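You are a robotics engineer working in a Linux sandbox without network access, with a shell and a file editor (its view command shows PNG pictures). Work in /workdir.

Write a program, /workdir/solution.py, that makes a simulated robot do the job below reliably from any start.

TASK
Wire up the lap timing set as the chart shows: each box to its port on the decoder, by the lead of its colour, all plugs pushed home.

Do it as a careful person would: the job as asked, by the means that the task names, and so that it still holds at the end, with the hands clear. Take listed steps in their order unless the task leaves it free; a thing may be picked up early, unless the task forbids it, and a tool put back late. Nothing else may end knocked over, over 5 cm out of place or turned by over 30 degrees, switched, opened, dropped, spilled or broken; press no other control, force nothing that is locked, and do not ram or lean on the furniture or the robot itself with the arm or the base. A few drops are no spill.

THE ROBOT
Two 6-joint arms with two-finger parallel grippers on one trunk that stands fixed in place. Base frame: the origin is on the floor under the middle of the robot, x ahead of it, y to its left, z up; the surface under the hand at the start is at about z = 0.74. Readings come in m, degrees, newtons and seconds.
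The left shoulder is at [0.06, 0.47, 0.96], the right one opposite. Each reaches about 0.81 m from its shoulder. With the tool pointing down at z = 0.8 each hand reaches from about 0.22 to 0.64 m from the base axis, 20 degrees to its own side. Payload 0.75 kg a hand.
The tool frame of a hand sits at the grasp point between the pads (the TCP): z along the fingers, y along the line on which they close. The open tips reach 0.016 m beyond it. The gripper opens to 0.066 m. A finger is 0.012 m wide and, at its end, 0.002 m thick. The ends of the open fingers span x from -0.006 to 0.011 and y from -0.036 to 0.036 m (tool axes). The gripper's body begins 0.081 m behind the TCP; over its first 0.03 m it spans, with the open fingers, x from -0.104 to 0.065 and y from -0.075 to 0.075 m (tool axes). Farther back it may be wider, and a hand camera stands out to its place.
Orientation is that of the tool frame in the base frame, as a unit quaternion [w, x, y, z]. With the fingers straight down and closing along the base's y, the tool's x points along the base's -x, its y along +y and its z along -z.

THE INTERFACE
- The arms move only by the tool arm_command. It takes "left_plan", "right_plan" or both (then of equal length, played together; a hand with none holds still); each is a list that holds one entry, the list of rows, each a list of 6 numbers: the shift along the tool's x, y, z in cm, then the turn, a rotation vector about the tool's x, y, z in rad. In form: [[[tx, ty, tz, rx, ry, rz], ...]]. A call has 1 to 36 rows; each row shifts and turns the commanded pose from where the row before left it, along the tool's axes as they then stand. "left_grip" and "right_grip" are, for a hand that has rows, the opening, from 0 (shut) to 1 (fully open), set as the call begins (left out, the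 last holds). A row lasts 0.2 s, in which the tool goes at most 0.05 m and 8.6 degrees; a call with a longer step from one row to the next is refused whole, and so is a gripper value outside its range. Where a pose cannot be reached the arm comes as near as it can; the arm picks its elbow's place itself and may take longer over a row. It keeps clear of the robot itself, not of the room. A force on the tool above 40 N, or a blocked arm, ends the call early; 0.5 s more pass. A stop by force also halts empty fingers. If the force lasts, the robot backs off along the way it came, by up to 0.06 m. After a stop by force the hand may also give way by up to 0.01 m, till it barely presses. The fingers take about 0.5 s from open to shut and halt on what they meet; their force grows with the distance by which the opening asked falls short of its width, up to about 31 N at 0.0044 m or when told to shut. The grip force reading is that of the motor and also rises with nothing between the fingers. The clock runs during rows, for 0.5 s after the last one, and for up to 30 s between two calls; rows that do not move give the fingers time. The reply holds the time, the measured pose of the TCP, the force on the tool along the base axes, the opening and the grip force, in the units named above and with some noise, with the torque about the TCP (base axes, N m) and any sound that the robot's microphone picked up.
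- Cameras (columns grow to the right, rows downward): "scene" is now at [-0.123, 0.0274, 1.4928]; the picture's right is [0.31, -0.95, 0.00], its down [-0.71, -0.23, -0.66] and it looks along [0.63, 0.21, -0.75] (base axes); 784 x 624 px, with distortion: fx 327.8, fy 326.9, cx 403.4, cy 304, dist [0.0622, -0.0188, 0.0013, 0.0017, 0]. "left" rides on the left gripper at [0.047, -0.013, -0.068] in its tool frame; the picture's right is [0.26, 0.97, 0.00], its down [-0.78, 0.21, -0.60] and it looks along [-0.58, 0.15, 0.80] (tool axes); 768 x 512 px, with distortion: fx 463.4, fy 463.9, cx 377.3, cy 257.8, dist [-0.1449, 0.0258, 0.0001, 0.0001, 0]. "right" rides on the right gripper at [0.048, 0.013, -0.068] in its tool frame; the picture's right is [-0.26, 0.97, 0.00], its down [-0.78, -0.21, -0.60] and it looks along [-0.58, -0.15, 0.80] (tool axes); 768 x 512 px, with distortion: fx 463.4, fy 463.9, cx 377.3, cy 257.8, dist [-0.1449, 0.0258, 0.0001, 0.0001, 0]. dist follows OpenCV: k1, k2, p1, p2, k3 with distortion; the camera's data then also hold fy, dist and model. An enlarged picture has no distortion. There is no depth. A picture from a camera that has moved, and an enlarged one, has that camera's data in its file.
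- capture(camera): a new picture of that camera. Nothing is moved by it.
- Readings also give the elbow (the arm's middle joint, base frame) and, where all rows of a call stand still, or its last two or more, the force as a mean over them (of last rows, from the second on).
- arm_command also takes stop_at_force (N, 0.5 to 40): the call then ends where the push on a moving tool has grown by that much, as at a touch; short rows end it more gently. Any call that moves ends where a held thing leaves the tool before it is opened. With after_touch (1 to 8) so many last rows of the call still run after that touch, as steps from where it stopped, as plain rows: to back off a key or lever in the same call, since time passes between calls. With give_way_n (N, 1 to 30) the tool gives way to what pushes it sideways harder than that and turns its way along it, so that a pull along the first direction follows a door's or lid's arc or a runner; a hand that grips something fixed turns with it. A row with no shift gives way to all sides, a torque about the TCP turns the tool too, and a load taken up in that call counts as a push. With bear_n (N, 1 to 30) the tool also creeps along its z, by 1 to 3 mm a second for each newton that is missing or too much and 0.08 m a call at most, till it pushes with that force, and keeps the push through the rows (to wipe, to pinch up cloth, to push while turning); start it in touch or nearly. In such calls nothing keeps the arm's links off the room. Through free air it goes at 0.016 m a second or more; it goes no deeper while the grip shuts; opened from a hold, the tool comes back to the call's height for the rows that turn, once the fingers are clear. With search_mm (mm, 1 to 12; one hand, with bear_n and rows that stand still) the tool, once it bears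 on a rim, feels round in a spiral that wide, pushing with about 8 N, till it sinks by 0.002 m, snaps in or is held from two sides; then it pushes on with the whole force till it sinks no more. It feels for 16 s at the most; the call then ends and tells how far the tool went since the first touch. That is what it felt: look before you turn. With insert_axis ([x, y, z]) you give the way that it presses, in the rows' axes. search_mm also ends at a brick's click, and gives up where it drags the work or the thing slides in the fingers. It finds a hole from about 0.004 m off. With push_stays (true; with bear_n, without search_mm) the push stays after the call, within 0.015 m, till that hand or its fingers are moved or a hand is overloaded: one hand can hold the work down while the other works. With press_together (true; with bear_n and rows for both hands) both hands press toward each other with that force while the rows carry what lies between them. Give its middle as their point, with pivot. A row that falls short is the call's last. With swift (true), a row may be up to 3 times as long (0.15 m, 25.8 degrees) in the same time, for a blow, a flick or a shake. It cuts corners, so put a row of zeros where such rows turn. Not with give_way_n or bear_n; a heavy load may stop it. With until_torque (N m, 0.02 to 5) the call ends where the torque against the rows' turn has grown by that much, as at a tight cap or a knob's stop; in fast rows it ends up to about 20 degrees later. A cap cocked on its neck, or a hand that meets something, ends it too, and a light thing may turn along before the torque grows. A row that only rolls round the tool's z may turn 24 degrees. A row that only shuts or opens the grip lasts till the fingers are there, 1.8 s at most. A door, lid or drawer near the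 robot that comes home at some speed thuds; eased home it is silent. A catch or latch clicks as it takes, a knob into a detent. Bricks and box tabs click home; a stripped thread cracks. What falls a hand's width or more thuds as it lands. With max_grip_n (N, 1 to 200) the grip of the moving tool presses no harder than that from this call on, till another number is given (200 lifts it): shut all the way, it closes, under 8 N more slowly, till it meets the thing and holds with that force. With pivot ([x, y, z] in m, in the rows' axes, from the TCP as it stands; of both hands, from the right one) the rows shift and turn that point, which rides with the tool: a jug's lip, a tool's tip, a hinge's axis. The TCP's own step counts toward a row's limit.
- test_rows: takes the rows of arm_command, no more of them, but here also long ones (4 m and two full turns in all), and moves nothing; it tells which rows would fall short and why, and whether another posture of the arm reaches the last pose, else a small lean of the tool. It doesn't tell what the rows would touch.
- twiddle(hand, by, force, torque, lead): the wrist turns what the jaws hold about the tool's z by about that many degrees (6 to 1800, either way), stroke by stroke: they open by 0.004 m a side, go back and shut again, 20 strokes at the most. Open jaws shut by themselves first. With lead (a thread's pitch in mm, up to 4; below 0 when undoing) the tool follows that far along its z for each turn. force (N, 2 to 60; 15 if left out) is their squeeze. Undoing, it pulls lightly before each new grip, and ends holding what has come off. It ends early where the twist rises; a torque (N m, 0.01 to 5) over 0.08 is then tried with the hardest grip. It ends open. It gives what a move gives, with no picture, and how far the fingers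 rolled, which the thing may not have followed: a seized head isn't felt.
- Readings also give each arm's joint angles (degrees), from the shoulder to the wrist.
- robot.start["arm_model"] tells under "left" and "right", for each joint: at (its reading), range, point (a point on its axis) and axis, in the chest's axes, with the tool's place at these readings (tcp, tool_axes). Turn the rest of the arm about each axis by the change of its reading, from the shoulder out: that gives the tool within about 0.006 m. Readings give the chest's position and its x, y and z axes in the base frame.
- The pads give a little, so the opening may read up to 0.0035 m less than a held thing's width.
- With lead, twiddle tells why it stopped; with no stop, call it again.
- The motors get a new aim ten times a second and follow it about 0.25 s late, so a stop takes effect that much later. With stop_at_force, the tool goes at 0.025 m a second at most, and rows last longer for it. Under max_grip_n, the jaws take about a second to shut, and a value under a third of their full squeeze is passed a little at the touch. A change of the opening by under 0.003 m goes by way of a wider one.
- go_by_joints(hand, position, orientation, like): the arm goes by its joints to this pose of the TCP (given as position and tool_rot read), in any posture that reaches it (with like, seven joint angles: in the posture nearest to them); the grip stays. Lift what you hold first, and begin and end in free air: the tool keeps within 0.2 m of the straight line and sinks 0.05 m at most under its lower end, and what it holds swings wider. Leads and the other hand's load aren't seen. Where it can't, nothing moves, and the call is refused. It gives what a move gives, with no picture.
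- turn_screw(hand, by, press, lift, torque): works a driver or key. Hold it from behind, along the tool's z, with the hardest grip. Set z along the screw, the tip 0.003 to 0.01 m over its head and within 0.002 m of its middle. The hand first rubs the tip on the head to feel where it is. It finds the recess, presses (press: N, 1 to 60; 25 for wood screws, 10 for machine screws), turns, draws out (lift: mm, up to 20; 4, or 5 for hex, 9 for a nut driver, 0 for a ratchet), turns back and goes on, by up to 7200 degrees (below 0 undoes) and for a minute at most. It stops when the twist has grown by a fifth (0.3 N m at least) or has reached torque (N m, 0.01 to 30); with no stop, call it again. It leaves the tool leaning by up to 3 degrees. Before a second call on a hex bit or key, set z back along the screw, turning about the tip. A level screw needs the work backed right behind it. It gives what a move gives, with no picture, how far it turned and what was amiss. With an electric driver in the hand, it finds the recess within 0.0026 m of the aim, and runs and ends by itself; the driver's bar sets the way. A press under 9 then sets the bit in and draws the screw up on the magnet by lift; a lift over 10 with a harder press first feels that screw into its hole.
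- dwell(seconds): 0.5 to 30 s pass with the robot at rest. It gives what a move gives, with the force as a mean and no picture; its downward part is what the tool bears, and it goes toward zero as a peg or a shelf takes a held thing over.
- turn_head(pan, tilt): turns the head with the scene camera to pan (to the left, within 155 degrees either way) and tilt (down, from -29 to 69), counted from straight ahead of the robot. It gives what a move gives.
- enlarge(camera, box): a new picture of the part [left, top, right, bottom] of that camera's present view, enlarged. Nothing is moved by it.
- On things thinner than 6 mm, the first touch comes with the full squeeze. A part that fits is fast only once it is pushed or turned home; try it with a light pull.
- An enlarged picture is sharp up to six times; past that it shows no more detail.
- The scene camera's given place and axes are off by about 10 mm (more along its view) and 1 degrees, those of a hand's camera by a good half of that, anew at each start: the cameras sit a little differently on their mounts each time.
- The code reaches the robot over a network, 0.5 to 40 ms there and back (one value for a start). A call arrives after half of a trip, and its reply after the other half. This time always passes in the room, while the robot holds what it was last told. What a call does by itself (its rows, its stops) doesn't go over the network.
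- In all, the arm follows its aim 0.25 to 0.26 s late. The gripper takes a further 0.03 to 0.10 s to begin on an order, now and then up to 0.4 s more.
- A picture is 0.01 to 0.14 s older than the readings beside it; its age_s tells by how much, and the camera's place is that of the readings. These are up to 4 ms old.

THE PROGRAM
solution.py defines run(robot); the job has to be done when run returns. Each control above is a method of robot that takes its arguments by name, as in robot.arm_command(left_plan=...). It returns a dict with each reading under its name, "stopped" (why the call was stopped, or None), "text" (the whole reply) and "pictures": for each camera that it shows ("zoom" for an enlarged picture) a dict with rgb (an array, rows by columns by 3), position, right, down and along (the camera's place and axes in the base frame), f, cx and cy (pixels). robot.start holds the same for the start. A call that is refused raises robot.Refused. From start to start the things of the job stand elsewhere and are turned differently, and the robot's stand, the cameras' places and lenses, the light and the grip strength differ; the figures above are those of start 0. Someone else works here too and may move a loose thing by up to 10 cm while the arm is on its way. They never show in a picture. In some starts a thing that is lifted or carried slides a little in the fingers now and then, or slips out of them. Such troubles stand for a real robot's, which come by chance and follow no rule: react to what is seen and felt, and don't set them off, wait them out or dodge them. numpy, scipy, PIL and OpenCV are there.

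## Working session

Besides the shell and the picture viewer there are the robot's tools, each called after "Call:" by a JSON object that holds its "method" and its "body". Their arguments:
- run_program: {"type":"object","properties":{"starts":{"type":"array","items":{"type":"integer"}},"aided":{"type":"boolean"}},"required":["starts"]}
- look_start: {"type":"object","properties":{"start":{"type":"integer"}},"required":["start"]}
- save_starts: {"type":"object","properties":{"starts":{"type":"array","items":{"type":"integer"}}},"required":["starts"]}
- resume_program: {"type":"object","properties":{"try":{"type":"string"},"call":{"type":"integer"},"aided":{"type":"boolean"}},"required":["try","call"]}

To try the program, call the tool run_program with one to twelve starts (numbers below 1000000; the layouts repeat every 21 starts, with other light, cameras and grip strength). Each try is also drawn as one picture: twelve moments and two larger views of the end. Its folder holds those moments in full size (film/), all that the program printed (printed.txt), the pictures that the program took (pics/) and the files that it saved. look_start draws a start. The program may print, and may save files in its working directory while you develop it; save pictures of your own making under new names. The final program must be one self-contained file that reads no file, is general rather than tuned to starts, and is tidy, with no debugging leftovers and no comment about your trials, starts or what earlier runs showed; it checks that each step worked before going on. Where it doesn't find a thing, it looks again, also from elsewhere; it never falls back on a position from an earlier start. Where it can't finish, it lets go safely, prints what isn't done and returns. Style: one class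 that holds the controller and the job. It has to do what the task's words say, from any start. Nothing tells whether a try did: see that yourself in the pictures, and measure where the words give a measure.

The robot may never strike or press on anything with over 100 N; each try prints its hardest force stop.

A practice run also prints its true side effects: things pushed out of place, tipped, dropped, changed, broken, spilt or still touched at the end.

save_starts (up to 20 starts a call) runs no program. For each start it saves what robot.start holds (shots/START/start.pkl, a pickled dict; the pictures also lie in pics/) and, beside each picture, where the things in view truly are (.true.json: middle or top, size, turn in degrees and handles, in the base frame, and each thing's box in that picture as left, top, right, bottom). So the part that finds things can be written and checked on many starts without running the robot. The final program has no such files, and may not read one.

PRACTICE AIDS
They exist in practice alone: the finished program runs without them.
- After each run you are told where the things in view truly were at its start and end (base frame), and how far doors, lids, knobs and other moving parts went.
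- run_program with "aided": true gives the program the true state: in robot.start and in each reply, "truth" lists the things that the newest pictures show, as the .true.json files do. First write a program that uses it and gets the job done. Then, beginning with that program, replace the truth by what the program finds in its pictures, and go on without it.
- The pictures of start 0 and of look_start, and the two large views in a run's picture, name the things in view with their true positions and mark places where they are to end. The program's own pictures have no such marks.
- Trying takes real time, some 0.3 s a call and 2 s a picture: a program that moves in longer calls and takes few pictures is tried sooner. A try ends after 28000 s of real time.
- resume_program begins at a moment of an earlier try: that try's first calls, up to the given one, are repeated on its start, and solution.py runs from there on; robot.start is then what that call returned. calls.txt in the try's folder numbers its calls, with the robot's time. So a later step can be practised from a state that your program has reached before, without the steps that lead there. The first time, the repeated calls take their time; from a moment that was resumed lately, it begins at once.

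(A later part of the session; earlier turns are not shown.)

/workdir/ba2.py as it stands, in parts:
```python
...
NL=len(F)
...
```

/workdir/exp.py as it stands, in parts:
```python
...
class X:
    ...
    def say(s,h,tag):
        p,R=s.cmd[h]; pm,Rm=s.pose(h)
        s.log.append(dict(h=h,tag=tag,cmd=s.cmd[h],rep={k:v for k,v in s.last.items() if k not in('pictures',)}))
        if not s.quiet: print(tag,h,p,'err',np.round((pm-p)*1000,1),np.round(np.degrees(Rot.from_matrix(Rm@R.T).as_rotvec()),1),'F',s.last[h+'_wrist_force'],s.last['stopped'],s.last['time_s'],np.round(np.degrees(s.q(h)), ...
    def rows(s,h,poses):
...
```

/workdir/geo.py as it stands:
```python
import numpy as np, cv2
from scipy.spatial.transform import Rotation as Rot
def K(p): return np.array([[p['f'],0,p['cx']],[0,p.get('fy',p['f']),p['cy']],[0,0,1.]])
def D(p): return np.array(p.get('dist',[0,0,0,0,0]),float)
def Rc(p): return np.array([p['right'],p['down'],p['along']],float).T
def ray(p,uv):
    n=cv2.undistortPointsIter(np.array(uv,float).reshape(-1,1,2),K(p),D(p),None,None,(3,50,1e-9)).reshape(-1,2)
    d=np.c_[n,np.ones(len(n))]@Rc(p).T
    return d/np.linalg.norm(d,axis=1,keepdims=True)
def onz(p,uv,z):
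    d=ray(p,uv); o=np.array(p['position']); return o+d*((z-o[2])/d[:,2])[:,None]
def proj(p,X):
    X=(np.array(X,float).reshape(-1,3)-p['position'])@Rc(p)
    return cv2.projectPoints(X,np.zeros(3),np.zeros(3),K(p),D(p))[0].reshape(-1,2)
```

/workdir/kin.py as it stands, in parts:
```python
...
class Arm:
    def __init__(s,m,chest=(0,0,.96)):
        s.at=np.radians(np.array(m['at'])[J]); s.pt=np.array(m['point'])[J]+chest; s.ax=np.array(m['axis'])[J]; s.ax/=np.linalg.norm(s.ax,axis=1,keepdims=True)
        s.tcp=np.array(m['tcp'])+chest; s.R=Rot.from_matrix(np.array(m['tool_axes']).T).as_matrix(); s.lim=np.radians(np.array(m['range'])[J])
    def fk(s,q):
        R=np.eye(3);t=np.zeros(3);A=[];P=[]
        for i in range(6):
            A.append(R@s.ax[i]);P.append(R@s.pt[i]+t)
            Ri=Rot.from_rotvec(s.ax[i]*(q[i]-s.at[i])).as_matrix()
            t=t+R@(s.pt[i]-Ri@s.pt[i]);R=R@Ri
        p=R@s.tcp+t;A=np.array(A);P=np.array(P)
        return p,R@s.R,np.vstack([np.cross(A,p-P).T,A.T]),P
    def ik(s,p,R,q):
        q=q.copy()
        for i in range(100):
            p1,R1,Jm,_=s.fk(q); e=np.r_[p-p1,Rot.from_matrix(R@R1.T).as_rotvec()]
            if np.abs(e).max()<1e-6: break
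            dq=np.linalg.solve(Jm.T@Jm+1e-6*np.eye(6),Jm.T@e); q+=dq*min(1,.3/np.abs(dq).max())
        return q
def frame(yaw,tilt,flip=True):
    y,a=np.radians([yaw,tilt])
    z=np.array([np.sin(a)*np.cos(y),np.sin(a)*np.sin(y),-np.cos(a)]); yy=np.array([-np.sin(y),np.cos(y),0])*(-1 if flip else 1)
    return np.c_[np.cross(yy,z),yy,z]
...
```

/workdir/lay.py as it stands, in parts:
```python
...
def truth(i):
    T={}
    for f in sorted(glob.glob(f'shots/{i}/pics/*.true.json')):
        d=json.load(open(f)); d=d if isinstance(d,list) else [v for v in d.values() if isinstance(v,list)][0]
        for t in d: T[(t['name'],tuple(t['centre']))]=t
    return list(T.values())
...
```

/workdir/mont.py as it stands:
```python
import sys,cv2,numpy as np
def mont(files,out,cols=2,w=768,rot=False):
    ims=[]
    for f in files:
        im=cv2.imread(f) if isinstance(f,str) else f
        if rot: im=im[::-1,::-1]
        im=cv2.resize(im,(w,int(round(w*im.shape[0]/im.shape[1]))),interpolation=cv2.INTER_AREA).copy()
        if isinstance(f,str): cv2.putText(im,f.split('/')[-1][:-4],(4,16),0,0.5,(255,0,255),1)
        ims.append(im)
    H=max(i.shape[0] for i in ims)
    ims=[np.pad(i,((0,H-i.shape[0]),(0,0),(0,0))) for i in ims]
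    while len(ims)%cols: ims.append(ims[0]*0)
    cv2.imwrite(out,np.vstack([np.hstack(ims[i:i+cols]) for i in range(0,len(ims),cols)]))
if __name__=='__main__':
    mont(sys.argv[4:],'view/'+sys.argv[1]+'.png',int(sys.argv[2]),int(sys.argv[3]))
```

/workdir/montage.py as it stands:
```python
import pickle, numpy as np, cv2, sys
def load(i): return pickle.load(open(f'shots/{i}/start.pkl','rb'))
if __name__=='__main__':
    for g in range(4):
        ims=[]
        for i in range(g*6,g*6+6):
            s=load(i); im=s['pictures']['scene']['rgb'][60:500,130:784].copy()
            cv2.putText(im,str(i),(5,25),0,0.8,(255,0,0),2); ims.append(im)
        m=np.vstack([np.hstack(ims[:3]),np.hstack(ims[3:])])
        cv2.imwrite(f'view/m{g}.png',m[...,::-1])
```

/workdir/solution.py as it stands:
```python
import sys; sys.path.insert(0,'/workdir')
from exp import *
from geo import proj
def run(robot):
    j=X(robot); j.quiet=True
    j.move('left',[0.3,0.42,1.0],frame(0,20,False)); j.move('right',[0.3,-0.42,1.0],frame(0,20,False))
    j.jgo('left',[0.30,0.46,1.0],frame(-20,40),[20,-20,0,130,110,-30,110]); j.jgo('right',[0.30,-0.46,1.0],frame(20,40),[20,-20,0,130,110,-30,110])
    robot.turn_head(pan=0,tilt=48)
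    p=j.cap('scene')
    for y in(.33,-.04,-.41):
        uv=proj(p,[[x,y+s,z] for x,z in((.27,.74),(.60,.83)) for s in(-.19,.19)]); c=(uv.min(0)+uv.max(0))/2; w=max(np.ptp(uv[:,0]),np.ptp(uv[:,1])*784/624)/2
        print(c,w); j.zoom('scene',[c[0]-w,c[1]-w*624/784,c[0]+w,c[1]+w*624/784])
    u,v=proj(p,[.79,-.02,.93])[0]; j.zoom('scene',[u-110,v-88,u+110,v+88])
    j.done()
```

View /workdir/view/a.png

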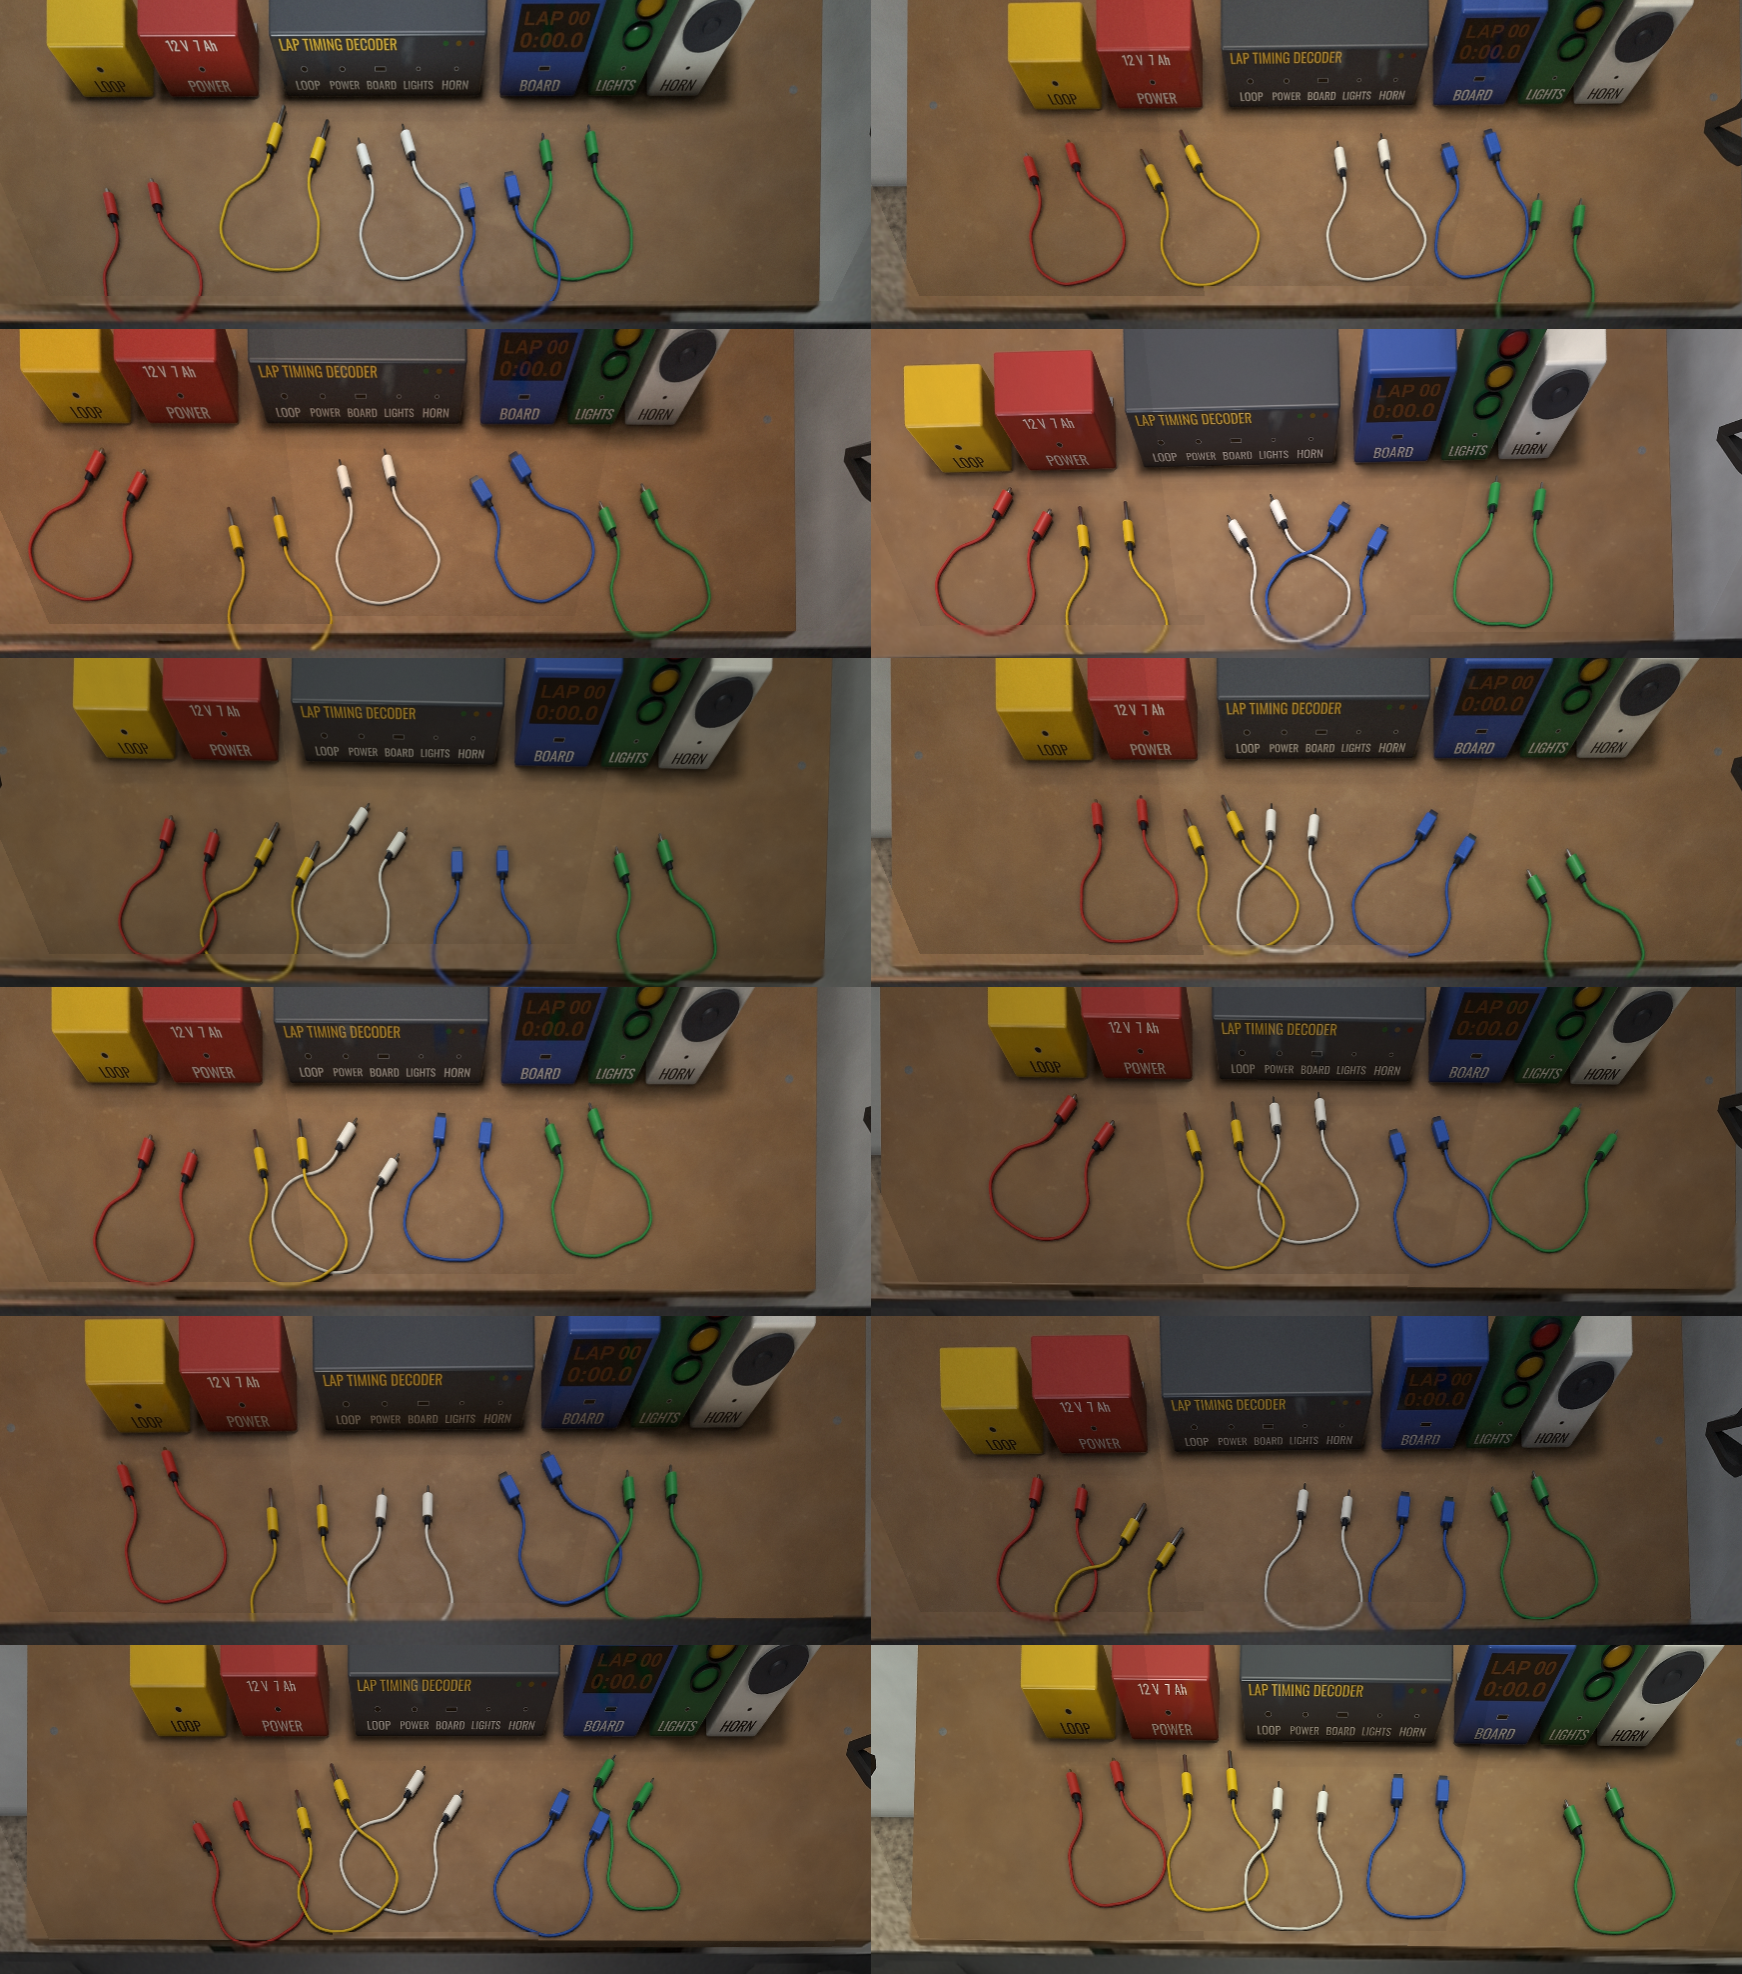

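```bash
cd /workdir
python3 - <<'EOF'
from ba4 import *
np.set_printoptions(precision=4,suppress=True)
P=(FX+d)[NL:NL+10]; print((P-P[4])*1000)
r=L(7,1); print({k:v for k,v in r['pic'].items() if k!='rgb'})
import pickle
from kin import Arm,J as JI
for run in('007','008'):
  l=pickle.load(open(f'runs/{run}_start0/log.pkl','rb')); E=[]; prev=None
  for e in l:
    h=e['h']; a=arms[h]; q=np.radians(np.array(e['rep'][h+'_joint angles'])[JI]); p,R=a.fk(q)[:2]; E.append(np.array(e['rep'][h+'_position'])-p)
    if run=='008' and h=='right' and e['tag']=='move' and len(E)<34:
        aim=a.ik(*e['cmd'],q)
        if prev is not None: print(np.round(np.degrees(q-prev)[:3],1),'lag',np.round(np.degrees(aim-q),2))
    prev=q
  print(np.mean(E,0)*1000,np.std(E,0)*1000)
EOF
```

```text
[[   0.0124  370.2666   -0.2162]
 [  -0.006   235.1353   -0.0024]
 [  -0.0328  100.1483    0.0589]
 [  -0.072    49.9403    0.0735]
 [   0.        0.        0.    ]
 [  -0.0131  -50.1802   -0.0129]
 [  -0.0275 -100.1158   -0.0525]
 [  -0.001  -214.9179   -0.1932]
 [   0.0744 -317.7924   -0.2946]
 [   0.1549 -401.9455   -0.5053]]
{'position': array([0.4663, 0.2084, 0.8358]), 'right': array([-0.1524, -0.9761,  0.1545]), 'down': array([-0.9883,  0.149 , -0.0332]), 'along': array([ 0.0094, -0.1578, -0.9875]), 'f': 463.4, 'cx': 377.3, 'cy': 257.8, 'fy': 463.9, 'dist': array([-0.1449,  0.0258,  0.0001,  0.0001,  0.    ]), 'model': 'radial', 'age_s': 0.094}
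[ 0.0779 -0.0003 -0.0276] [0.2772 0.2283 0.3012]
[-12.7   0.1   5.1] lag [-0.09 -0.58  0.1  -0.18  0.14  0.09]
[-0.2 10.2  0.9] lag [ 0.11 -0.06 -0.25  1.31 -0.26 -1.19]
[0.  0.9 0. ] lag [ 0.16 -0.01 -0.72  1.   -0.24 -1.09]
[ 0.1  4.7 -0.7] lag [ 0.11 -0.11 -1.06  0.79 -0.1  -0.83]
[ 0.   0.1 -0.3] lag [ 0.1  -0.27 -1.06  0.99  0.07 -1.06]
[ 0.   0.  -0.4] lag [ 0.09 -0.5  -0.6  -0.43  0.04  0.32]
[  2.5 -13.1   4.5] lag [-0.32 -2.16  0.19  0.27  0.46 -0.71]
[-4.1  2.4 -3.5] lag [-0.09 -0.15 -0.78  0.58 -0.33 -0.25]
[-2.2  4.8 -3.9] lag [-0.02  0.13 -1.23  0.81 -0.06 -0.58]
[-0.2  1.3 -1.6] lag [ 0.13 -0.07 -0.87 -0.32 -0.09  0.27]
[ 0.   0.  -0.1] lag [ 0.31 -0.24 -0.41  0.76 -0.27 -0.72]
[0.2 0.  0.1] lag [ 0.22 -0.47 -0.11  0.23 -0.28 -0.47]
[0.  0.  0.4] lag [ 0.14 -0.68 -0.07  0.64 -0.29 -0.56]
[ 2.2 -7.8  5.8] lag [ 0.25 -1.26  0.26  0.83 -0.4  -1.  ]
[21.1 -1.6 -1.8] lag [ 0.26 -0.57 -1.1   0.75 -0.21 -0.21]
[0.  8.1 0. ] lag [ 0.26  1.09 -0.58  1.14  0.19 -0.41]
[ 0.2  2.2 -0.5] lag [ 0.25  0.94 -0.78  0.88  0.47 -0.31]
[ 0.1  3.9 -0.8] lag [ 0.22  1.06 -0.81  0.7   0.52  0.01]
[  2.3 -12.7   3.8] lag [ 0.28 -0.61 -0.44  1.47 -0.19 -1.1 ]
[-10.5   6.9 -12.7] lag [ 0.1   0.82 -0.78  0.63 -0.46 -0.24]
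[-2.1  4.9 -4.5] lag [ 0.14  0.87 -0.81 -0.09  0.03  0.35]
[ 0.   2.  -1.1] lag [ 0.28  0.62 -0.56  0.11  0.05  0.39]
[0.2 0.  0. ] lag [ 0.14  0.32 -0.28  0.36  0.23  0.11]
[0. 0. 0.] lag [ 0.05  0.01  0.04  0.68  0.01 -0.49]
[0.  0.  0.2] lag [-0.04 -0.28  0.06  0.81 -0.3  -0.64]
[-0.0499  0.0737 -0.0005] [0.2521 0.2685 0.2838]
```

```bash
cd /workdir; cat > p1.py <<'EOF'
"""Wires up the lap timing set: each box to its port on the decoder, by the lead of its colour.

The printed labels on the fronts calibrate the cameras and the arms (one Kalman filter for all).
The head camera finds the plugs, a hand camera guides each grasp and each insertion.
Lengths are in metres and angles in radians unless a name or a comment says otherwise; poses are 4 x 4 matrices.
"""
import cv2
import numpy as np
from scipy.spatial.transform import Rotation

HANDS = ("left", "right")
UP = np.array([0.0, 0.0, 1.0])

# The rack's frame: origin in the decoder's middle port, x into the fronts, y to the left.
PORT_HEIGHT = 0.045
LEADS = {  # the chart's rows: label, where the two ports are along the rack, and the pin's length, width and height
    "yellow": dict(word="LOOP", decoder=0.10, box=0.3702, pin=(0.030, 0.00635, 0.00635)),
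    "red": dict(word="POWER", decoder=0.05, box=0.2351, pin=(0.010, 0.0055, 0.0055)),
    "blue": dict(word="BOARD", decoder=0.0, box=-0.215, pin=(0.009, 0.012, 0.0045)),
    "green": dict(word="LIGHTS", decoder=-0.05, box=-0.3177, pin=(0.014, 0.0035, 0.0035)),
    "white": dict(word="HORN", decoder=-0.10, box=-0.4022, pin=(0.014, 0.0035, 0.0035)),
}
BODY_LENGTH, BOOT_LENGTH, BOOT_WIDTH = 0.030, 0.010, 0.008

# Labels: the letters' left edges in hundredths of their height, and that height on the decoder and on the box.
WORDS = {
    "LOOP": ((-113, -66, 1, 68), 0.01388, 0.01705),
    "POWER": ((-159, -101, -37, 56, 107), 0.01238, 0.0170),
    "BOARD": ((-155, -91, -29, 37, 101), 0.01278, 0.0170),
    "LIGHTS": ((-157, -107, -79, -12, 52, 106), 0.01263, 0.01596),
    "HORN": ((-127, -59, 8, 72), 0.01388, 0.0170),
}
LABEL_DROP = {"decoder": 0.02472, "box": 0.02578}
GLYPHS = {
    "A": "22,101 0,1 13,1 18,25 38,25 43,1 54,1 35,99 | 27,78 34,35 20,35",
    "B": "1,99 1,1 29,1 39,3 49,12 52,25 49,44 37,53 45,58 49,65 49,87 42,95 35,99"
         " | 14,48 29,48 36,42 39,25 33,12 14,12 | 14,89 28,89 35,84 37,70 32,61 14,59",
    "D": "1,100 1,1 37,1 47,11 51,24 51,85 44,93 36,98 | 14,89 32,87 37,77 37,21 34,14 27,10 14,10",
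    "E": "1,99 1,1 38,1 38,10 14,10 14,47 34,47 34,57 14,57 14,89 38,89 38,99",
    "G": "14,100 5,90 1,76 1,31 3,13 9,4 18,-1 32,-1 43,9 46,0 53,0 53,49 28,49 28,40 41,38 41,20 33,11 26,9"
         " 17,14 14,31 17,84 22,89 33,89 39,82 39,68 52,68 52,88 45,96 37,100",
    "H": "1,99 1,1 14,1 14,46 39,46 39,1 53,1 53,99 40,99 40,57 14,57 14,99",
    "I": "1,99 1,1 13,1 13,99",
    "L": "1,99 1,1 38,1 38,10 14,10 14,99",
    "N": "1,99 1,1 11,1 11,67 40,1 49,1 49,99 38,99 38,36 10,99",
    "O": "28,101 9,96 3,88 0,74 0,27 3,12 11,3 26,-1 38,-1 48,7 54,19 54,30 52,86 43,98"
         " | 27,90 38,86 41,76 41,19 37,13 30,10 18,13 14,26 14,81 19,88",
    "P": "32,99 0,99 0,0 13,0 13,46 38,49 46,56 49,64 47,88 40,96 | 14,90 29,90 35,84 35,66 30,57 14,57",
    "R": "1,100 1,1 14,1 14,46 24,46 38,1 50,1 37,49 48,63 48,87 42,94 33,98 | 14,90 29,90 35,83 35,68 28,58 14,58",
    "S": "22,100 11,97 4,91 1,82 1,71 6,58 35,31 37,17 33,11 24,9 17,15 12,30 1,28 3,12 10,3 20,-1 30,-1 40,2"
         " 47,9 50,19 50,30 41,45 15,69 13,81 17,87 27,89 34,83 37,71 48,74 48,78 40,95",
    "T": "1,100 1,89 17,89 17,1 30,1 30,89 47,89 47,100",
    "W": "1,100 16,1 27,1 41,72 55,1 65,1 81,100 70,100 59,30 46,99 36,99 22,30 12,100",
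}

# The filter's state: the rack (x, y, z, yaw), the head camera's error, and for each arm its joint offsets,
# its camera's error, a shift of its foot, and what is left over at the pose of its latest picture.
RACK, HEAD = slice(0, 4), slice(4, 10)
OFFSETS = {"left": slice(10, 16), "right": slice(31, 37)}
MOUNT = {"left": slice(16, 22), "right": slice(37, 43)}
FOOT = {"left": slice(22, 25), "right": slice(43, 46)}
LOCAL = {"left": slice(25, 31), "right": slice(46, 52)}
LOCAL_SPREAD = np.array([0.002] * 3 + [0.0004] * 3)
ARM_SPREAD = np.r_[[0.015] * 3, [0.035] * 3, [0.01] * 3, [0.005] * 3, [0.002] * 3, LOCAL_SPREAD]
SPREAD = np.r_[0.04, 0.08, 0.003, 0.06, [0.015] * 3, [0.01] * 3, ARM_SPREAD, ARM_SPREAD]


def pose_of(axes=np.eye(3), at=(0, 0, 0)):
    pose = np.eye(4)
    pose[:3, :3], pose[:3, 3] = axes, at
    return pose


def turn(vector):
    return cv2.Rodrigues(np.array(vector, float))[0]


def twist(values):
    """The pose that turns by the first three values and shifts by the last three."""
    return pose_of(turn(values[:3]), values[3:])


def untwist(pose):
    return np.r_[Rotation.from_matrix(pose[:3, :3]).as_rotvec(), pose[:3, 3]]


def inverse(pose):
    return pose_of(pose[:3, :3].T, -pose[:3, :3].T @ pose[:3, 3])


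def carry(pose, points):
    return np.asarray(points) @ pose[:3, :3].T + pose[:3, 3]


def slopes(function, values, step=1e-5):
    """A function's flattened value and its Jacobian."""
    value = function(values).ravel()
    return value, np.transpose([(function(values + step * unit).ravel() - value) / step for unit in np.eye(len(values))])


def project(view, points):
    """Pixels of points that are given in the camera's frame; far outside the picture for those it cannot see."""
    depth = np.maximum(points[..., 2], 1e-3)
    x, y = points[..., 0] / depth, points[..., 1] / depth
    k1, k2, p1, p2 = view.get("dist", np.zeros(5))[:4]
    square = x * x + y * y
    gain = 1 + k1 * square + k2 * square * square
    column = view["f"] * (x * gain + 2 * p1 * x * y + p2 * (square + 2 * x * x)) + view["cx"]
    row = view.get("fy", view["f"]) * (y * gain + 2 * p2 * x * y + p1 * (square + 2 * y * y)) + view["cy"]
    return np.where((square < 2.2)[..., None], np.stack([column, row], -1), -1e4)


def within(view, pixels, border=1):
    height, width = view["rgb"].shape[:2]
    return ((pixels > border) & (pixels < (width - 1 - border, height - 1 - border))).all(-1)


def sample(image, pixels):
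    return cv2.remap(image, pixels.astype(np.float32), None, cv2.INTER_LINEAR, borderMode=cv2.BORDER_REPLICATE)


def outline(width, height):
    """Corners of a section: round where width and height agree, else rectangular."""
    if width != height:
        return np.array([[-1, -1], [1, -1], [1, 1], [-1, 1]]) * (width / 2, height / 2)
    angles = np.linspace(0, 2 * np.pi, 24, endpoint=False)
    return np.c_[np.cos(angles), np.sin(angles)] * width / 2


def front_mark(layers, margin, x=0.0):
    """A pattern on the fronts, from layers of (polygons in the rack's y and z, shade)."""
    def lift(points):
        return np.c_[np.full(len(points), x), points]
    corners = np.vstack([polygon for polygons, _ in layers for polygon in polygons])
    low, high = corners.min(0) - margin, corners.max(0) + margin
    cell = lift([low, (high[0], low[1]), high, (low[0], high[1])])
    return dict(layers=[([lift(polygon) for polygon in polygons], shade) for polygons, shade in layers],
                cell=cell, centre=cell.mean(0))


def front_marks():
    """The ten labels as whole words, and the finer marks: their letters and the ports."""
    words, details = [], []
    for colour, lead in LEADS.items():
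        starts, *heights = WORDS[lead["word"]]
        for side, height in zip(("decoder", "box"), heights):
            ink = -1 if side == "box" and colour in ("yellow", "white") else 1
            letters = []
            for letter, start in zip(lead["word"], starts):
                parts = [np.array([corner.split(",") for corner in part.split()], float) for part in GLYPHS[letter].split("|")]
                letters.append([(part + (start, -50)) * (-height / 100, height / 100) + (lead[side], -LABEL_DROP[side])
                                for part in parts])
            words.append(front_mark([(sum(letters, []), ink)], 0.15 * height))
            details += [front_mark([(parts, ink)], (0.1 * height, 0.2 * height))
                        for letter, parts in zip(lead["word"], letters) if letter != "I"]
            _, width, height = lead["pin"]
            rim, hole = (outline(width + grown, height + grown) + (lead[side], 0) for grown in (0.0023, 0.0007))
            details.append(front_mark([([rim], 0.4 + 0.4 * ink), ([hole], -1)], 0.0015, x=-0.0004))
    return words, details


def match(view, mark, to_camera, reach):
    """Where a mark's centre shows within reach (pixels, each way) of its expected place, and how well it fits."""
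    cell = project(view, carry(to_camera, mark["cell"]))
    if (cell < -5e3).any() or not 30 < cv2.contourArea(cell.astype(np.float32)) < 6e4:
        return None, 0
    corner = np.floor(cell.min(0)).astype(int)
    size = np.ceil(cell.max(0)).astype(int) - corner + 1
    low = np.maximum(corner - reach, 0)
    high = np.minimum(corner + size + reach, view["grey"].shape[::-1])
    if (high - low < size + 2).any():
        return None, 0
    canvas = np.zeros(size[::-1] * 4, np.float32)
    for polygons, shade in mark["layers"]:
        drawn = [(project(view, carry(to_camera, polygon)) - corner) * 64 + 24 for polygon in polygons]
        cv2.fillPoly(canvas, [np.round(polygon).astype(np.int32) for polygon in drawn], shade, shift=4)
    pattern = cv2.GaussianBlur(cv2.resize(canvas, tuple(size), interpolation=cv2.INTER_AREA), (0, 0), 1.0)
    mask = cv2.fillConvexPoly(np.zeros_like(pattern), np.round(cell - corner).astype(np.int32), 1)
    scores = cv2.matchTemplate(view["grey"][low[1]:high[1], low[0]:high[0]], pattern, cv2.TM_CCOEFF_NORMED, mask=mask)
    scores[~(np.abs(scores) <= 1)] = 0
    row, column = np.unravel_index(scores.argmax(), scores.shape)
    if not (0 < row < len(scores) - 1 and 0 < column < scores.shape[1] - 1):
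        return None, 0
    peak = np.array([column + summit(*scores[row, column - 1:column + 2]), row + summit(*scores[row - 1:row + 2, column])])
    return project(view, carry(to_camera, mark["centre"])) + low + peak - corner, scores[row, column]


def summit(before, top, after):
    """Where a parabola through three samples peaks, counted from the middle one."""
    return 0.5 * (before - after) / np.minimum(before - 2 * top + after, -1e-9)


def fuse(predict, seen, noise, mean, cov, start=None, rounds=3):
    """Iterated Kalman update that discounts outliers. Rows of seen belong together; also returns their misfits."""
    estimate = mean if start is None else start
    weights = np.ones(len(seen))
    for _ in range(rounds):
        value, jacobian = slopes(predict, estimate)
        innovation = seen.ravel() - value + jacobian @ (estimate - mean)
        for _ in range(5):
            variance = np.repeat(noise ** 2 / weights, seen[0].size)
            gain = np.linalg.solve(jacobian @ cov @ jacobian.T + np.diag(variance), jacobian @ cov).T
            step = gain @ innovation
            misfit = np.linalg.norm((innovation - jacobian @ step).reshape(len(seen), -1), axis=1) / noise
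            weights = 1 / (1 + (misfit / 2.5) ** 2)
        estimate = mean + step
    cov = cov - gain @ jacobian @ cov
    return estimate, (cov + cov.T) / 2, misfit


def arm_chain(model, chest):
    """An arm's six turning joints in the base frame."""
    turning = [index for index, axis in enumerate(model["axis"]) if np.any(axis)]
    axes = np.array(model["axis"])[turning]
    tool = Rotation.from_matrix(np.transpose(model["tool_axes"])).as_matrix()
    return dict(turning=turning, zero=np.radians(model["at"])[turning], limits=np.radians(model["range"])[turning],
                points=np.array(model["point"])[turning] + chest, axes=axes / np.linalg.norm(axes, axis=1)[:, None],
                tool=pose_of(tool, np.add(model["tcp"], chest)))


def forward(chain, joints, with_jacobian=False):
    pose, axes, points = np.eye(4), [], []
    for axis, point, angle in zip(chain["axes"], chain["points"], joints - chain["zero"]):
        axes.append(pose[:3, :3] @ axis)
        points.append(carry(pose, point))
        rotation = turn(axis * angle)
        pose = pose @ pose_of(rotation, point - rotation @ point)
    pose = pose @ chain["tool"]
    if with_jacobian:
        return pose, np.c_[axes, np.cross(axes, pose[:3, 3] - np.array(points))].T
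    return pose

EOF
cat > p3.py <<'EOF'

class Wirer:
    def __init__(self, robot):
        self.robot = robot
        self.reading = robot.start
        self.chain = {hand: arm_chain(robot.start["arm_model"][hand], robot.start["chest position"]) for hand in HANDS}
        self.mount = {hand: inverse(self.chain[hand]["tool"]) @ self.given_pose(robot.start["pictures"][hand]) for hand in HANDS}
        self.state = np.r_[0.55, -0.02, 0.74 + PORT_HEIGHT, np.zeros(len(SPREAD) - 3)]
        self.cov = np.diag(SPREAD ** 2)
        self.words, self.details = front_marks()

    # ---- calibration ----

    @staticmethod
    def given_pose(picture):
        axes = np.transpose([picture["right"], picture["down"], picture["along"]])
        return pose_of(Rotation.from_matrix(axes).as_matrix(), picture["position"])

    def joints(self, hand):
        return np.radians(self.reading[hand + "_joint angles"])[self.chain[hand]["turning"]]

    def make_view(self, camera, picture):
        grey = np.log(cv2.cvtColor(np.ascontiguousarray(picture["rgb"]), cv2.COLOR_RGB2GRAY).astype(np.float32) + 15)
        view = dict(picture, camera=camera, pose=self.given_pose(picture), grey=cv2.GaussianBlur(grey - grey.mean(), (0, 0), 0.7))
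        if camera in HANDS:
            view["joints"] = self.joints(camera)
            view["rest"] = inverse(forward(self.chain[camera], view["joints"])) @ view["pose"] @ inverse(self.mount[camera])
        return view

    def rack(self, state=None):
        x, y, z, yaw = (self.state if state is None else state)[RACK]
        return pose_of(turn(yaw * UP), (x, y, z))

    def tool_pose(self, hand, joints, rest, state):
        """Where the tool truly is at these joint readings; rest is what their rounding hides."""
        pose = forward(self.chain[hand], joints + state[OFFSETS[hand]]) @ rest @ twist(state[LOCAL[hand]])
        return pose_of(at=state[FOOT[hand]]) @ pose

    def camera_in_tool(self, hand, state):
        return self.mount[hand] @ twist(state[MOUNT[hand]])

    def camera_pose(self, view, state=None):
        state, camera = self.state if state is None else state, view["camera"]
        if camera not in HANDS:
            return view["pose"] @ twist(state[HEAD])
        return self.tool_pose(camera, view["joints"], view["rest"], state) @ self.camera_in_tool(camera, state)

    def sight(self, view, marks, to_camera, state, cov, least):
        """The marks that show where the given belief allows them, each as (score, centre, pixel)."""
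        centres = np.array([mark["centre"] for mark in marks])
        _, jacobian = slopes(lambda values: project(view, carry(to_camera(values), centres)), state)
        spread = np.sqrt(np.einsum("ij,jk,ik->i", jacobian, cov, jacobian)).reshape(-1, 2)
        pose, found = to_camera(state), []
        for mark, reach in zip(marks, np.minimum(3 * spread + 4, 400).astype(int)):
            pixel, score = match(view, mark, pose, reach)
            if score > least:
                found.append((score, mark["centre"], pixel))
        return found

    def weigh(self, view, found, to_camera, slack, start=None):
        """The belief after these sightings, which may be off by slack (m), and how many of them agree with it."""
        centres, pixels = (np.array([entry[index] for entry in found]) for index in (1, 2))
        noise = np.hypot(0.25, slack * view["f"] / carry(to_camera(self.state), centres)[:, 2])
        state, cov, misfit = fuse(lambda values: project(view, carry(to_camera(values), centres)),
                                  pixels, noise, self.state, self.cov, start, rounds=2)
        return state, cov, int((misfit < 3).sum())

    def register(self, view):
        """Refines the calibration by the labels and ports in a view; returns how many marks bore it out."""
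        def to_camera(state):
            return inverse(self.camera_pose(view, state)) @ self.rack(state)
        words = sorted(self.sight(view, self.words, to_camera, self.state, self.cov, 0.45), key=lambda entry: -entry[0])
        best = (self.state, self.cov, 0)
        for seed in [[word] for word in words[:4]] or [[]]:
            state, cov, agreeing = self.weigh(view, seed, to_camera, 0.001) if seed else best
            for marks, least, slack in ((self.words, 0.5, 0.001), (self.details, 0.6, 0.0003), (self.details, 0.7, 0.0001)):
                found = self.sight(view, marks, to_camera, state, cov, least)
                state, cov, agreeing = self.weigh(view, found, to_camera, slack, state) if found else (state, cov, 0)
            if agreeing > best[2]:
                best = (state, cov, agreeing)
            if agreeing >= 8:
                break
        if best[2] < (3 if np.trace(self.cov[RACK, RACK]) < 1e-3 else 8):
            return 0
        self.state, self.cov = best[:2]
        return best[2]
EOF
cat > t3.py <<'EOF'
import pickle,glob,time,numpy as np
exec(open('p1.py').read()+open('p3.py').read())
from montage import load
np.set_printoptions(precision=3,suppress=True,linewidth=200)
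class R: pass
def new(s):
    r=R(); r.start=load(s); return Wirer(r)
def V(w,d,n):
    f=glob.glob(f'runs/{d}/{n:02d}_*.pkl')[0]; r=pickle.load(open(f,'rb')); w.reading=r['state']; cam=f.split('/')[-1][3:-4].split('_')[0]
    if cam in HANDS:
        k=LOCAL[cam]; w.state[k]=0; w.cov[k,:]=0; w.cov[:,k]=0; w.cov[k,k]=np.diag(LOCAL_SPREAD**2)
    return w.make_view(cam,list(r['pictures'].values())[0])
if __name__=='__main__':
    for s in range(12):
        w=new(s); t=time.time(); print(s,[w.register(V(w,f'009_start{s}',n)) for n in(2,1,3)],w.state[:3],np.degrees(w.state[3]).round(1),np.degrees(w.state[4:7]),w.state[7:10],round(time.time()-t,1))
    w=new(0); [w.register(V(w,'009_start0',n)) for n in(2,1,3)]
    for h,ns in(('left',range(18,30)),('right',range(44,56))):
        t=time.time(); print([w.register(V(w,'006_start0',n)) for n in ns],time.time()-t)
        print(np.degrees(w.state[OFFSETS[h]]),np.degrees(w.state[MOUNT[h]][:3]),w.mount[h][:3,:3]@w.state[MOUNT[h]][3:]*1000,w.state[FOOT[h]]*1000,w.state[RACK])
EOF
python3 t3.py
```

```text
0 [33, 14, 8] [0.516 0.051 0.785] -0.4 [-0.623 -0.483  0.403] [0.001 0.    0.003] 0.7
1 [31, 11, 17] [ 0.545 -0.043  0.783] 0.2 [ 0.588 -0.502  0.31 ] [-0.    -0.012 -0.013] 0.8
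2 [34, 16, 9] [0.52  0.057 0.785] 0.4 [-0.351  0.735 -0.472] [0.001 0.002 0.005] 0.8
3 [32, 16, 9] [0.482 0.065 0.785] 1.1 [ 0.343 -0.048  0.248] [ 0.001 -0.001  0.005] 0.6
4 [32, 11, 11] [0.523 0.028 0.784] -1.4 [-0.066 -0.457  0.274] [ 0.001 -0.005 -0.003] 0.5
5 [31, 11, 17] [ 0.531 -0.048  0.785] 0.5 [ 0.1    0.025 -0.134] [-0.    -0.004 -0.002] 0.6
6 [33, 13, 11] [0.526 0.046 0.785] 0.3 [-0.212 -0.358 -0.317] [ 0.001 -0.001  0.001] 0.6
7 [31, 11, 17] [ 0.536 -0.053  0.785] 0.3 [-0.171  0.654 -0.774] [-0.001 -0.004 -0.003] 0.6
8 [32, 11, 14] [ 0.485 -0.007  0.786] 0.4 [-0.669 -0.292  0.065] [0.    0.004 0.011] 0.5
9 [33, 11, 11] [0.495 0.012 0.784] 1.7 [ 0.452  0.62  -0.773] [ 0.    -0.008 -0.004] 0.5
10 [33, 11, 17] [ 0.548 -0.035  0.784] 0.6 [ 0.013 -0.858 -0.417] [-0.    -0.007 -0.008] 0.5
11 [33, 9, 17] [ 0.542 -0.069  0.785] -0.9 [ 0.409 -0.424  0.122] [-0.001 -0.003 -0.003] 0.5
[24, 11, 4, 4, 8, 14, 12, 13, 10, 7, 26, 13] 2.25559663772583
[ 0.31   0.056  0.188  0.865 -1.294  1.035] [0.586 0.436 0.265] [4.121 6.258 0.773] [-0.503  0.184  0.633] [ 0.528  0.044  0.784 -0.011]
[21, 8, 5, 6, 9, 3, 7, 11, 10, 4, 21, 3] 2.2305872440338135
[ 0.771 -0.127  0.088 -2.153 -1.444 -2.655] [-0.229  0.064 -0.261] [ 0.     1.545 -0.264] [-0.82   0.609 -0.072] [ 0.534  0.049  0.784 -0.   ]
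```

```bash
cd /workdir; cat > t4.py <<'EOF'
from t3 import *
from mont import mont
import os
if not os.path.exists('w0.pkl'):
    w=new(0); [w.register(V(w,'009_start0',n)) for n in(2,1,3)]
    for n in list(range(18,30))+list(range(44,56))+list(range(4,18))+list(range(30,44)): w.register(V(w,'006_start0',n))
    pickle.dump((w.state,w.cov),open('w0.pkl','wb'))
w=new(0); w.state,w.cov=pickle.load(open('w0.pkl','rb'))
if __name__=='__main__':
  for h in HANDS: print(np.degrees(w.state[OFFSETS[h]]),np.degrees(w.state[MOUNT[h]][:3]),w.mount[h][:3,:3]@w.state[MOUNT[h]][3:]*1000,np.sqrt(np.diag(w.cov))[MOUNT[h]]*1000,w.state[FOOT[h]]*1000,w.state[RACK])
  ims=[]
  for d,n in(('007_start0',0),('006_start0',18),('008_start0',2),('006_start0',44)):
    v=V(w,d,n); h=v['camera']; gap=w.reading[h+'_finger_gap']*1000; T=inverse(w.camera_in_tool(h,w.state))
    for s in(-1,1):
        P=np.array([[7.5,0,16],[7.5,2,16],[-2.5,0,16],[-2.5,2,16],[11,0,-4],[11,10,-4],[-6,0,-4]]); P=np.c_[P[:,0],s*(P[:,1]+gap/2),P[:,2]]/1000
        uv=project(v,carry(T,P)); c=uv[0]+[0,25]; M=np.array([[4,0,200-4*c[0]],[0,4,200-4*c[1]]]); im=cv2.warpAffine(((v['rgb'][...,::-1]/255.)**.7*255).astype(np.uint8),M,(400,400),flags=cv2.INTER_CUBIC)
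        for i,p in enumerate(uv): q=tuple(int(round(x)) for x in M@np.r_[p,1]); cv2.circle(im,q,2,(0,255,0),-1); cv2.putText(im,str(i),q,0,.5,(255,255,0),1)
        ims.append(im)
  mont(ims,'view/a.png',4,400)
EOF
python3 t4.py
```

```text
[-0.309  0.105  0.099  0.772 -1.271  1.053] [0.532 0.433 0.216] [4.097 6.399 1.144] [1.194 5.57  7.52  0.497 0.46  0.525] [ 0.064 -0.864  1.808] [ 0.534  0.048  0.785 -0.001]
[ 0.691 -0.187  0.15  -2.172 -1.572 -2.62 ] [-0.123 -0.021 -0.342] [ 1.221  1.95  -2.076] [1.406 5.762 7.669 0.496 0.486 0.533] [-0.816  1.16  -1.64 ] [ 0.534  0.048  0.785 -0.001]
```

View /workdir/view/a.png

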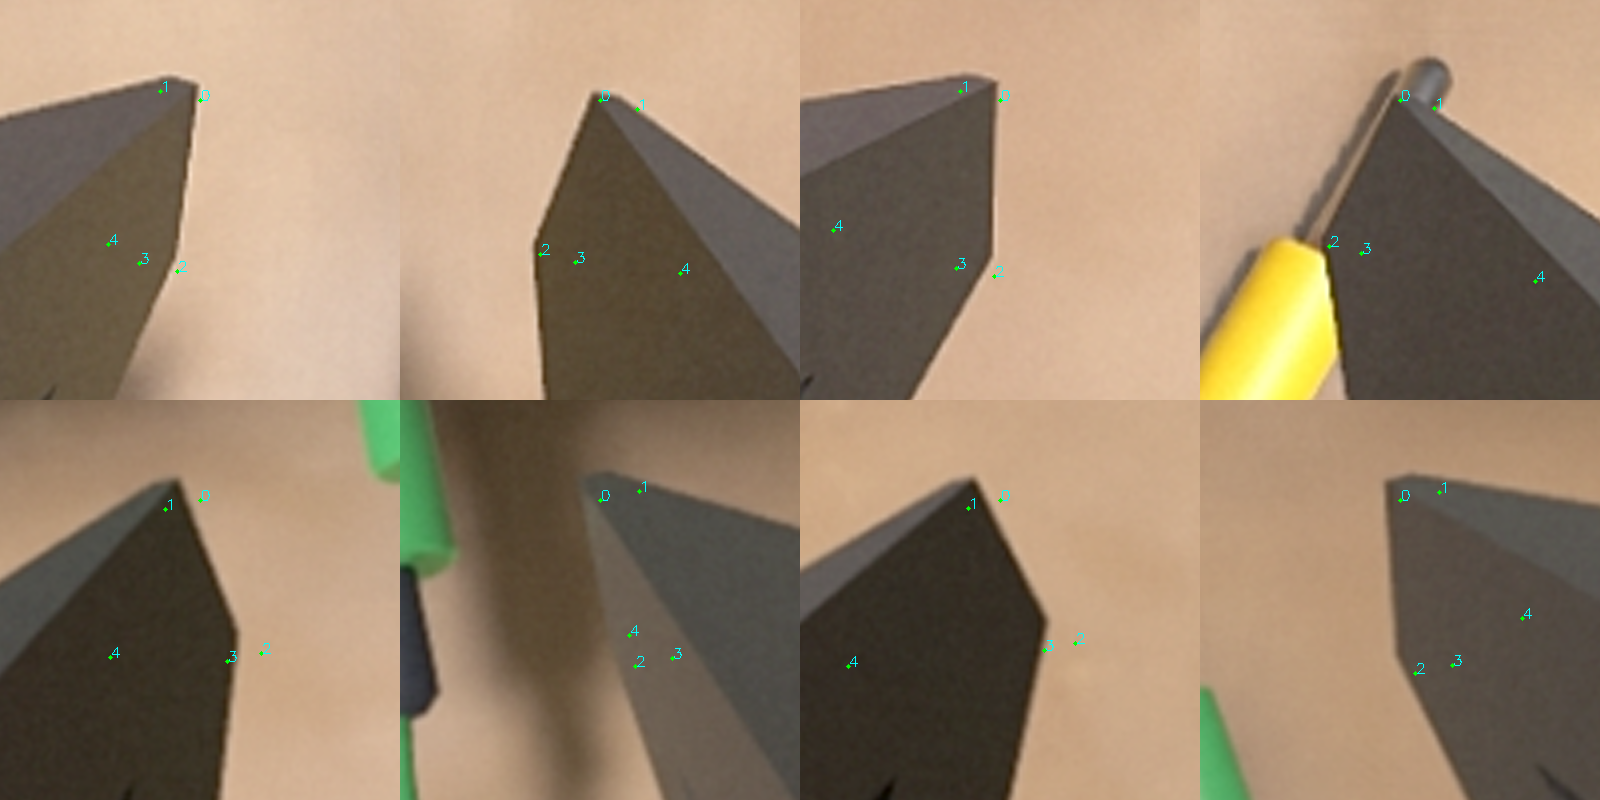

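```bash
cd /workdir; cat > t5.py <<'EOF'
from t4 import *
from scipy.optimize import least_squares
C=[[(198,86),(169,76),(176,256),(0,118),(116,399),(0,247)],[(195,92),(218,95),(134,243),(399,224),(145,399),(399,370)],
[(198,83),(168,73),(193,256),(0,100),(112,399),(0,174)],[(197,90),None,None,(399,217),(149,399),(399,302)],
[(179,79),(155,82),(238,233),(0,181),(220,399),(0,273)],[(183,77),(211,71),None,(399,128),(264,399),(399,385)],
[(175,78),(152,82),(248,222),(0,167),(211,399),(0,226)],[(184,81),(213,73),(196,256),(399,106),(268,399),(399,191)]]
O=[];k=0
for d,n in(('007_start0',0),('006_start0',18),('008_start0',2),('006_start0',44)):
    v=V(w,d,n); h=v['camera']; gap=w.reading[h+'_finger_gap']*1000; T=inverse(w.camera_in_tool(h,w.state))
    for s in(-1,1):
        c=project(v,carry(T,np.array([7.5,s*gap/2,16])/1000))+[0,25]; O.append((v,h,gap,s,T,[None if p is None else (np.array(p)-200)/4+c for p in C[k]])); k+=1
def f(x):
    P=np.array([x[0:3],x[3:6],x[6:9],[x[9],x[10],-4],[x[11],x[7],-4],[x[12],x[1],-4]]); r=[]
    for v,h,gap,s,T,U in O:
        m=x[13:16] if h=='left' else x[16:19]
        uv=project(v,carry(T,(np.c_[P[:,0],s*(P[:,1]+gap/2),P[:,2]]+m)/1000))
        for i in range(3):
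            if U[i] is not None: r+=list((uv[i]-U[i])/.5)
        for i,a in((3,1),(4,2),(5,0)):
            t=uv[i]-uv[a]; t/=np.linalg.norm(t); e=U[i]-uv[a]; r.append((t[0]*e[1]-t[1]*e[0])/.5)
    return np.r_[r,x[13:]/.5,(x[1]-x[7])/.05,(x[2]-x[8])/.3]
o=least_squares(f,np.r_[7.5,0,16,7.5,2,16,-2.5,0,16,11,10,-6,11,np.zeros(6)]); print(o.x,np.std(o.fun))
from lay import truth
# colours
for s in range(12):
    ww=new(s); vs=[V(ww,f'009_start{s}',n) for n in(2,1,3)]; [ww.register(v) for v in vs]; out={}
    for t in truth(s):
        if not t['name'].endswith('plug'): continue
        c=t['name'].split()[0]; a=np.radians(t['yaw']+90); d=np.array([np.cos(a),np.sin(a),0]); b=np.array(t['centre'])+(.005-LEADS[c]['pin'][0]/2)*d
        for v in vs:
            g=np.stack(np.meshgrid(np.arange(-.03,.03,.001),np.arange(-.03,.03,.001),[0]),-1)[:,:,0]+b; uv=project(v,carry(inverse(ww.camera_pose(v)),g))
            if not within(v,uv).all(): continue
            L=np.log(sample(v['rgb'],uv).astype(np.float32)+8); tb=np.median(L.reshape(-1,3),0); D=(L-tb).reshape(-1,3); e=np.linalg.norm(D,axis=1)*(D.mean(1)>-.45)
            out[c]=np.median(D[np.argsort(-e)[:250]],0)
    print(s,np.exp(tb).round(0),' '.join(f'{c[0]}{np.round([v[0]-v[1],v[2]-v[1],v[1]],2)}' for c,v in sorted(out.items())))
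EOF
python3 t5.py
```

```text
[ 5.069  2.437 22.829  8.184  1.637 17.005 -4.903  1.805 21.863 12.826  9.594 -7.918 12.328 -0.777 -0.236  0.713  0.777 -0.732 -0.665] 6.397093203829374
0 [145. 119.  94.] b[-0.63  0.81 -0.04] g[-1.19 -0.34  0.23] r[ 0.77  0.16 -0.58] w[-0.22  0.22  0.68] y[-0.04 -1.36  0.4 ]
1 [149. 116.  85.] b[-0.68  0.93 -0.32] g[-1.16 -0.32  0.27] r[ 0.82  0.16 -0.59] w[-0.23  0.24  0.73] y[-0.05 -1.27  0.45]
2 [156. 114.  82.] b[-0.7   0.88 -0.08] g[-1.12 -0.29  0.24] r[ 0.71  0.16 -0.55] w[-0.22  0.23  0.71] y[-0.02 -1.31  0.4 ]
3 [167. 130. 100.] b[-0.63  0.83 -0.05] g[-1.21 -0.34  0.3 ] r[ 0.72  0.14 -0.55] w[-0.23  0.24  0.68] y[-0.04 -1.26  0.39]
4 [125. 102.  75.] b[-0.6   0.83 -0.06] g[-1.16 -0.32  0.24] r[ 0.77  0.18 -0.57] w[-0.21  0.24  0.68] y[-0.04 -1.28  0.36]
5 [145. 115.  86.] b[-0.71  0.86 -0.05] g[-1.09 -0.32  0.26] r[ 0.84  0.15 -0.6 ] w[-0.21  0.24  0.7 ] y[-0.04 -1.36  0.44]
6 [147. 114.  86.] b[-0.65  0.85 -0.07] g[-1.14 -0.36  0.25] r[ 0.73  0.16 -0.55] w[-0.22  0.22  0.7 ] y[-0.04 -1.29  0.46]
7 [121.  97.  74.] b[-0.71  0.87 -0.07] g[-1.18 -0.31  0.28] r[ 0.77  0.13 -0.58] w[-0.21  0.23  0.73] y[-0.02 -1.41  0.43]
8 [128. 102.  81.] b[-0.66  0.84 -0.06] g[-1.17 -0.35  0.25] r[ 0.87  0.12 -0.61] w[-0.21  0.2   0.7 ] y[-0.02 -1.32  0.4 ]
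9 [111.  89.  69.] b[-0.71  0.9  -0.11] g[-1.11 -0.26  0.21] r[ 0.81  0.14 -0.58] w[-0.22  0.24  0.72] y[-0.03 -1.26  0.34]
10 [137. 107.  80.] b[-0.64  0.88 -0.02] g[-1.25 -0.35  0.29] r[ 0.85  0.17 -0.64] w[-0.22  0.23  0.71] y[-0.05 -1.31  0.46]
11 [157. 129.  92.] b[-0.68  0.83 -0.13] g[-1.08 -0.28  0.21] r[ 0.86  0.16 -0.66] w[-0.21  0.26  0.62] y[-0.03 -1.49  0.4 ]
```

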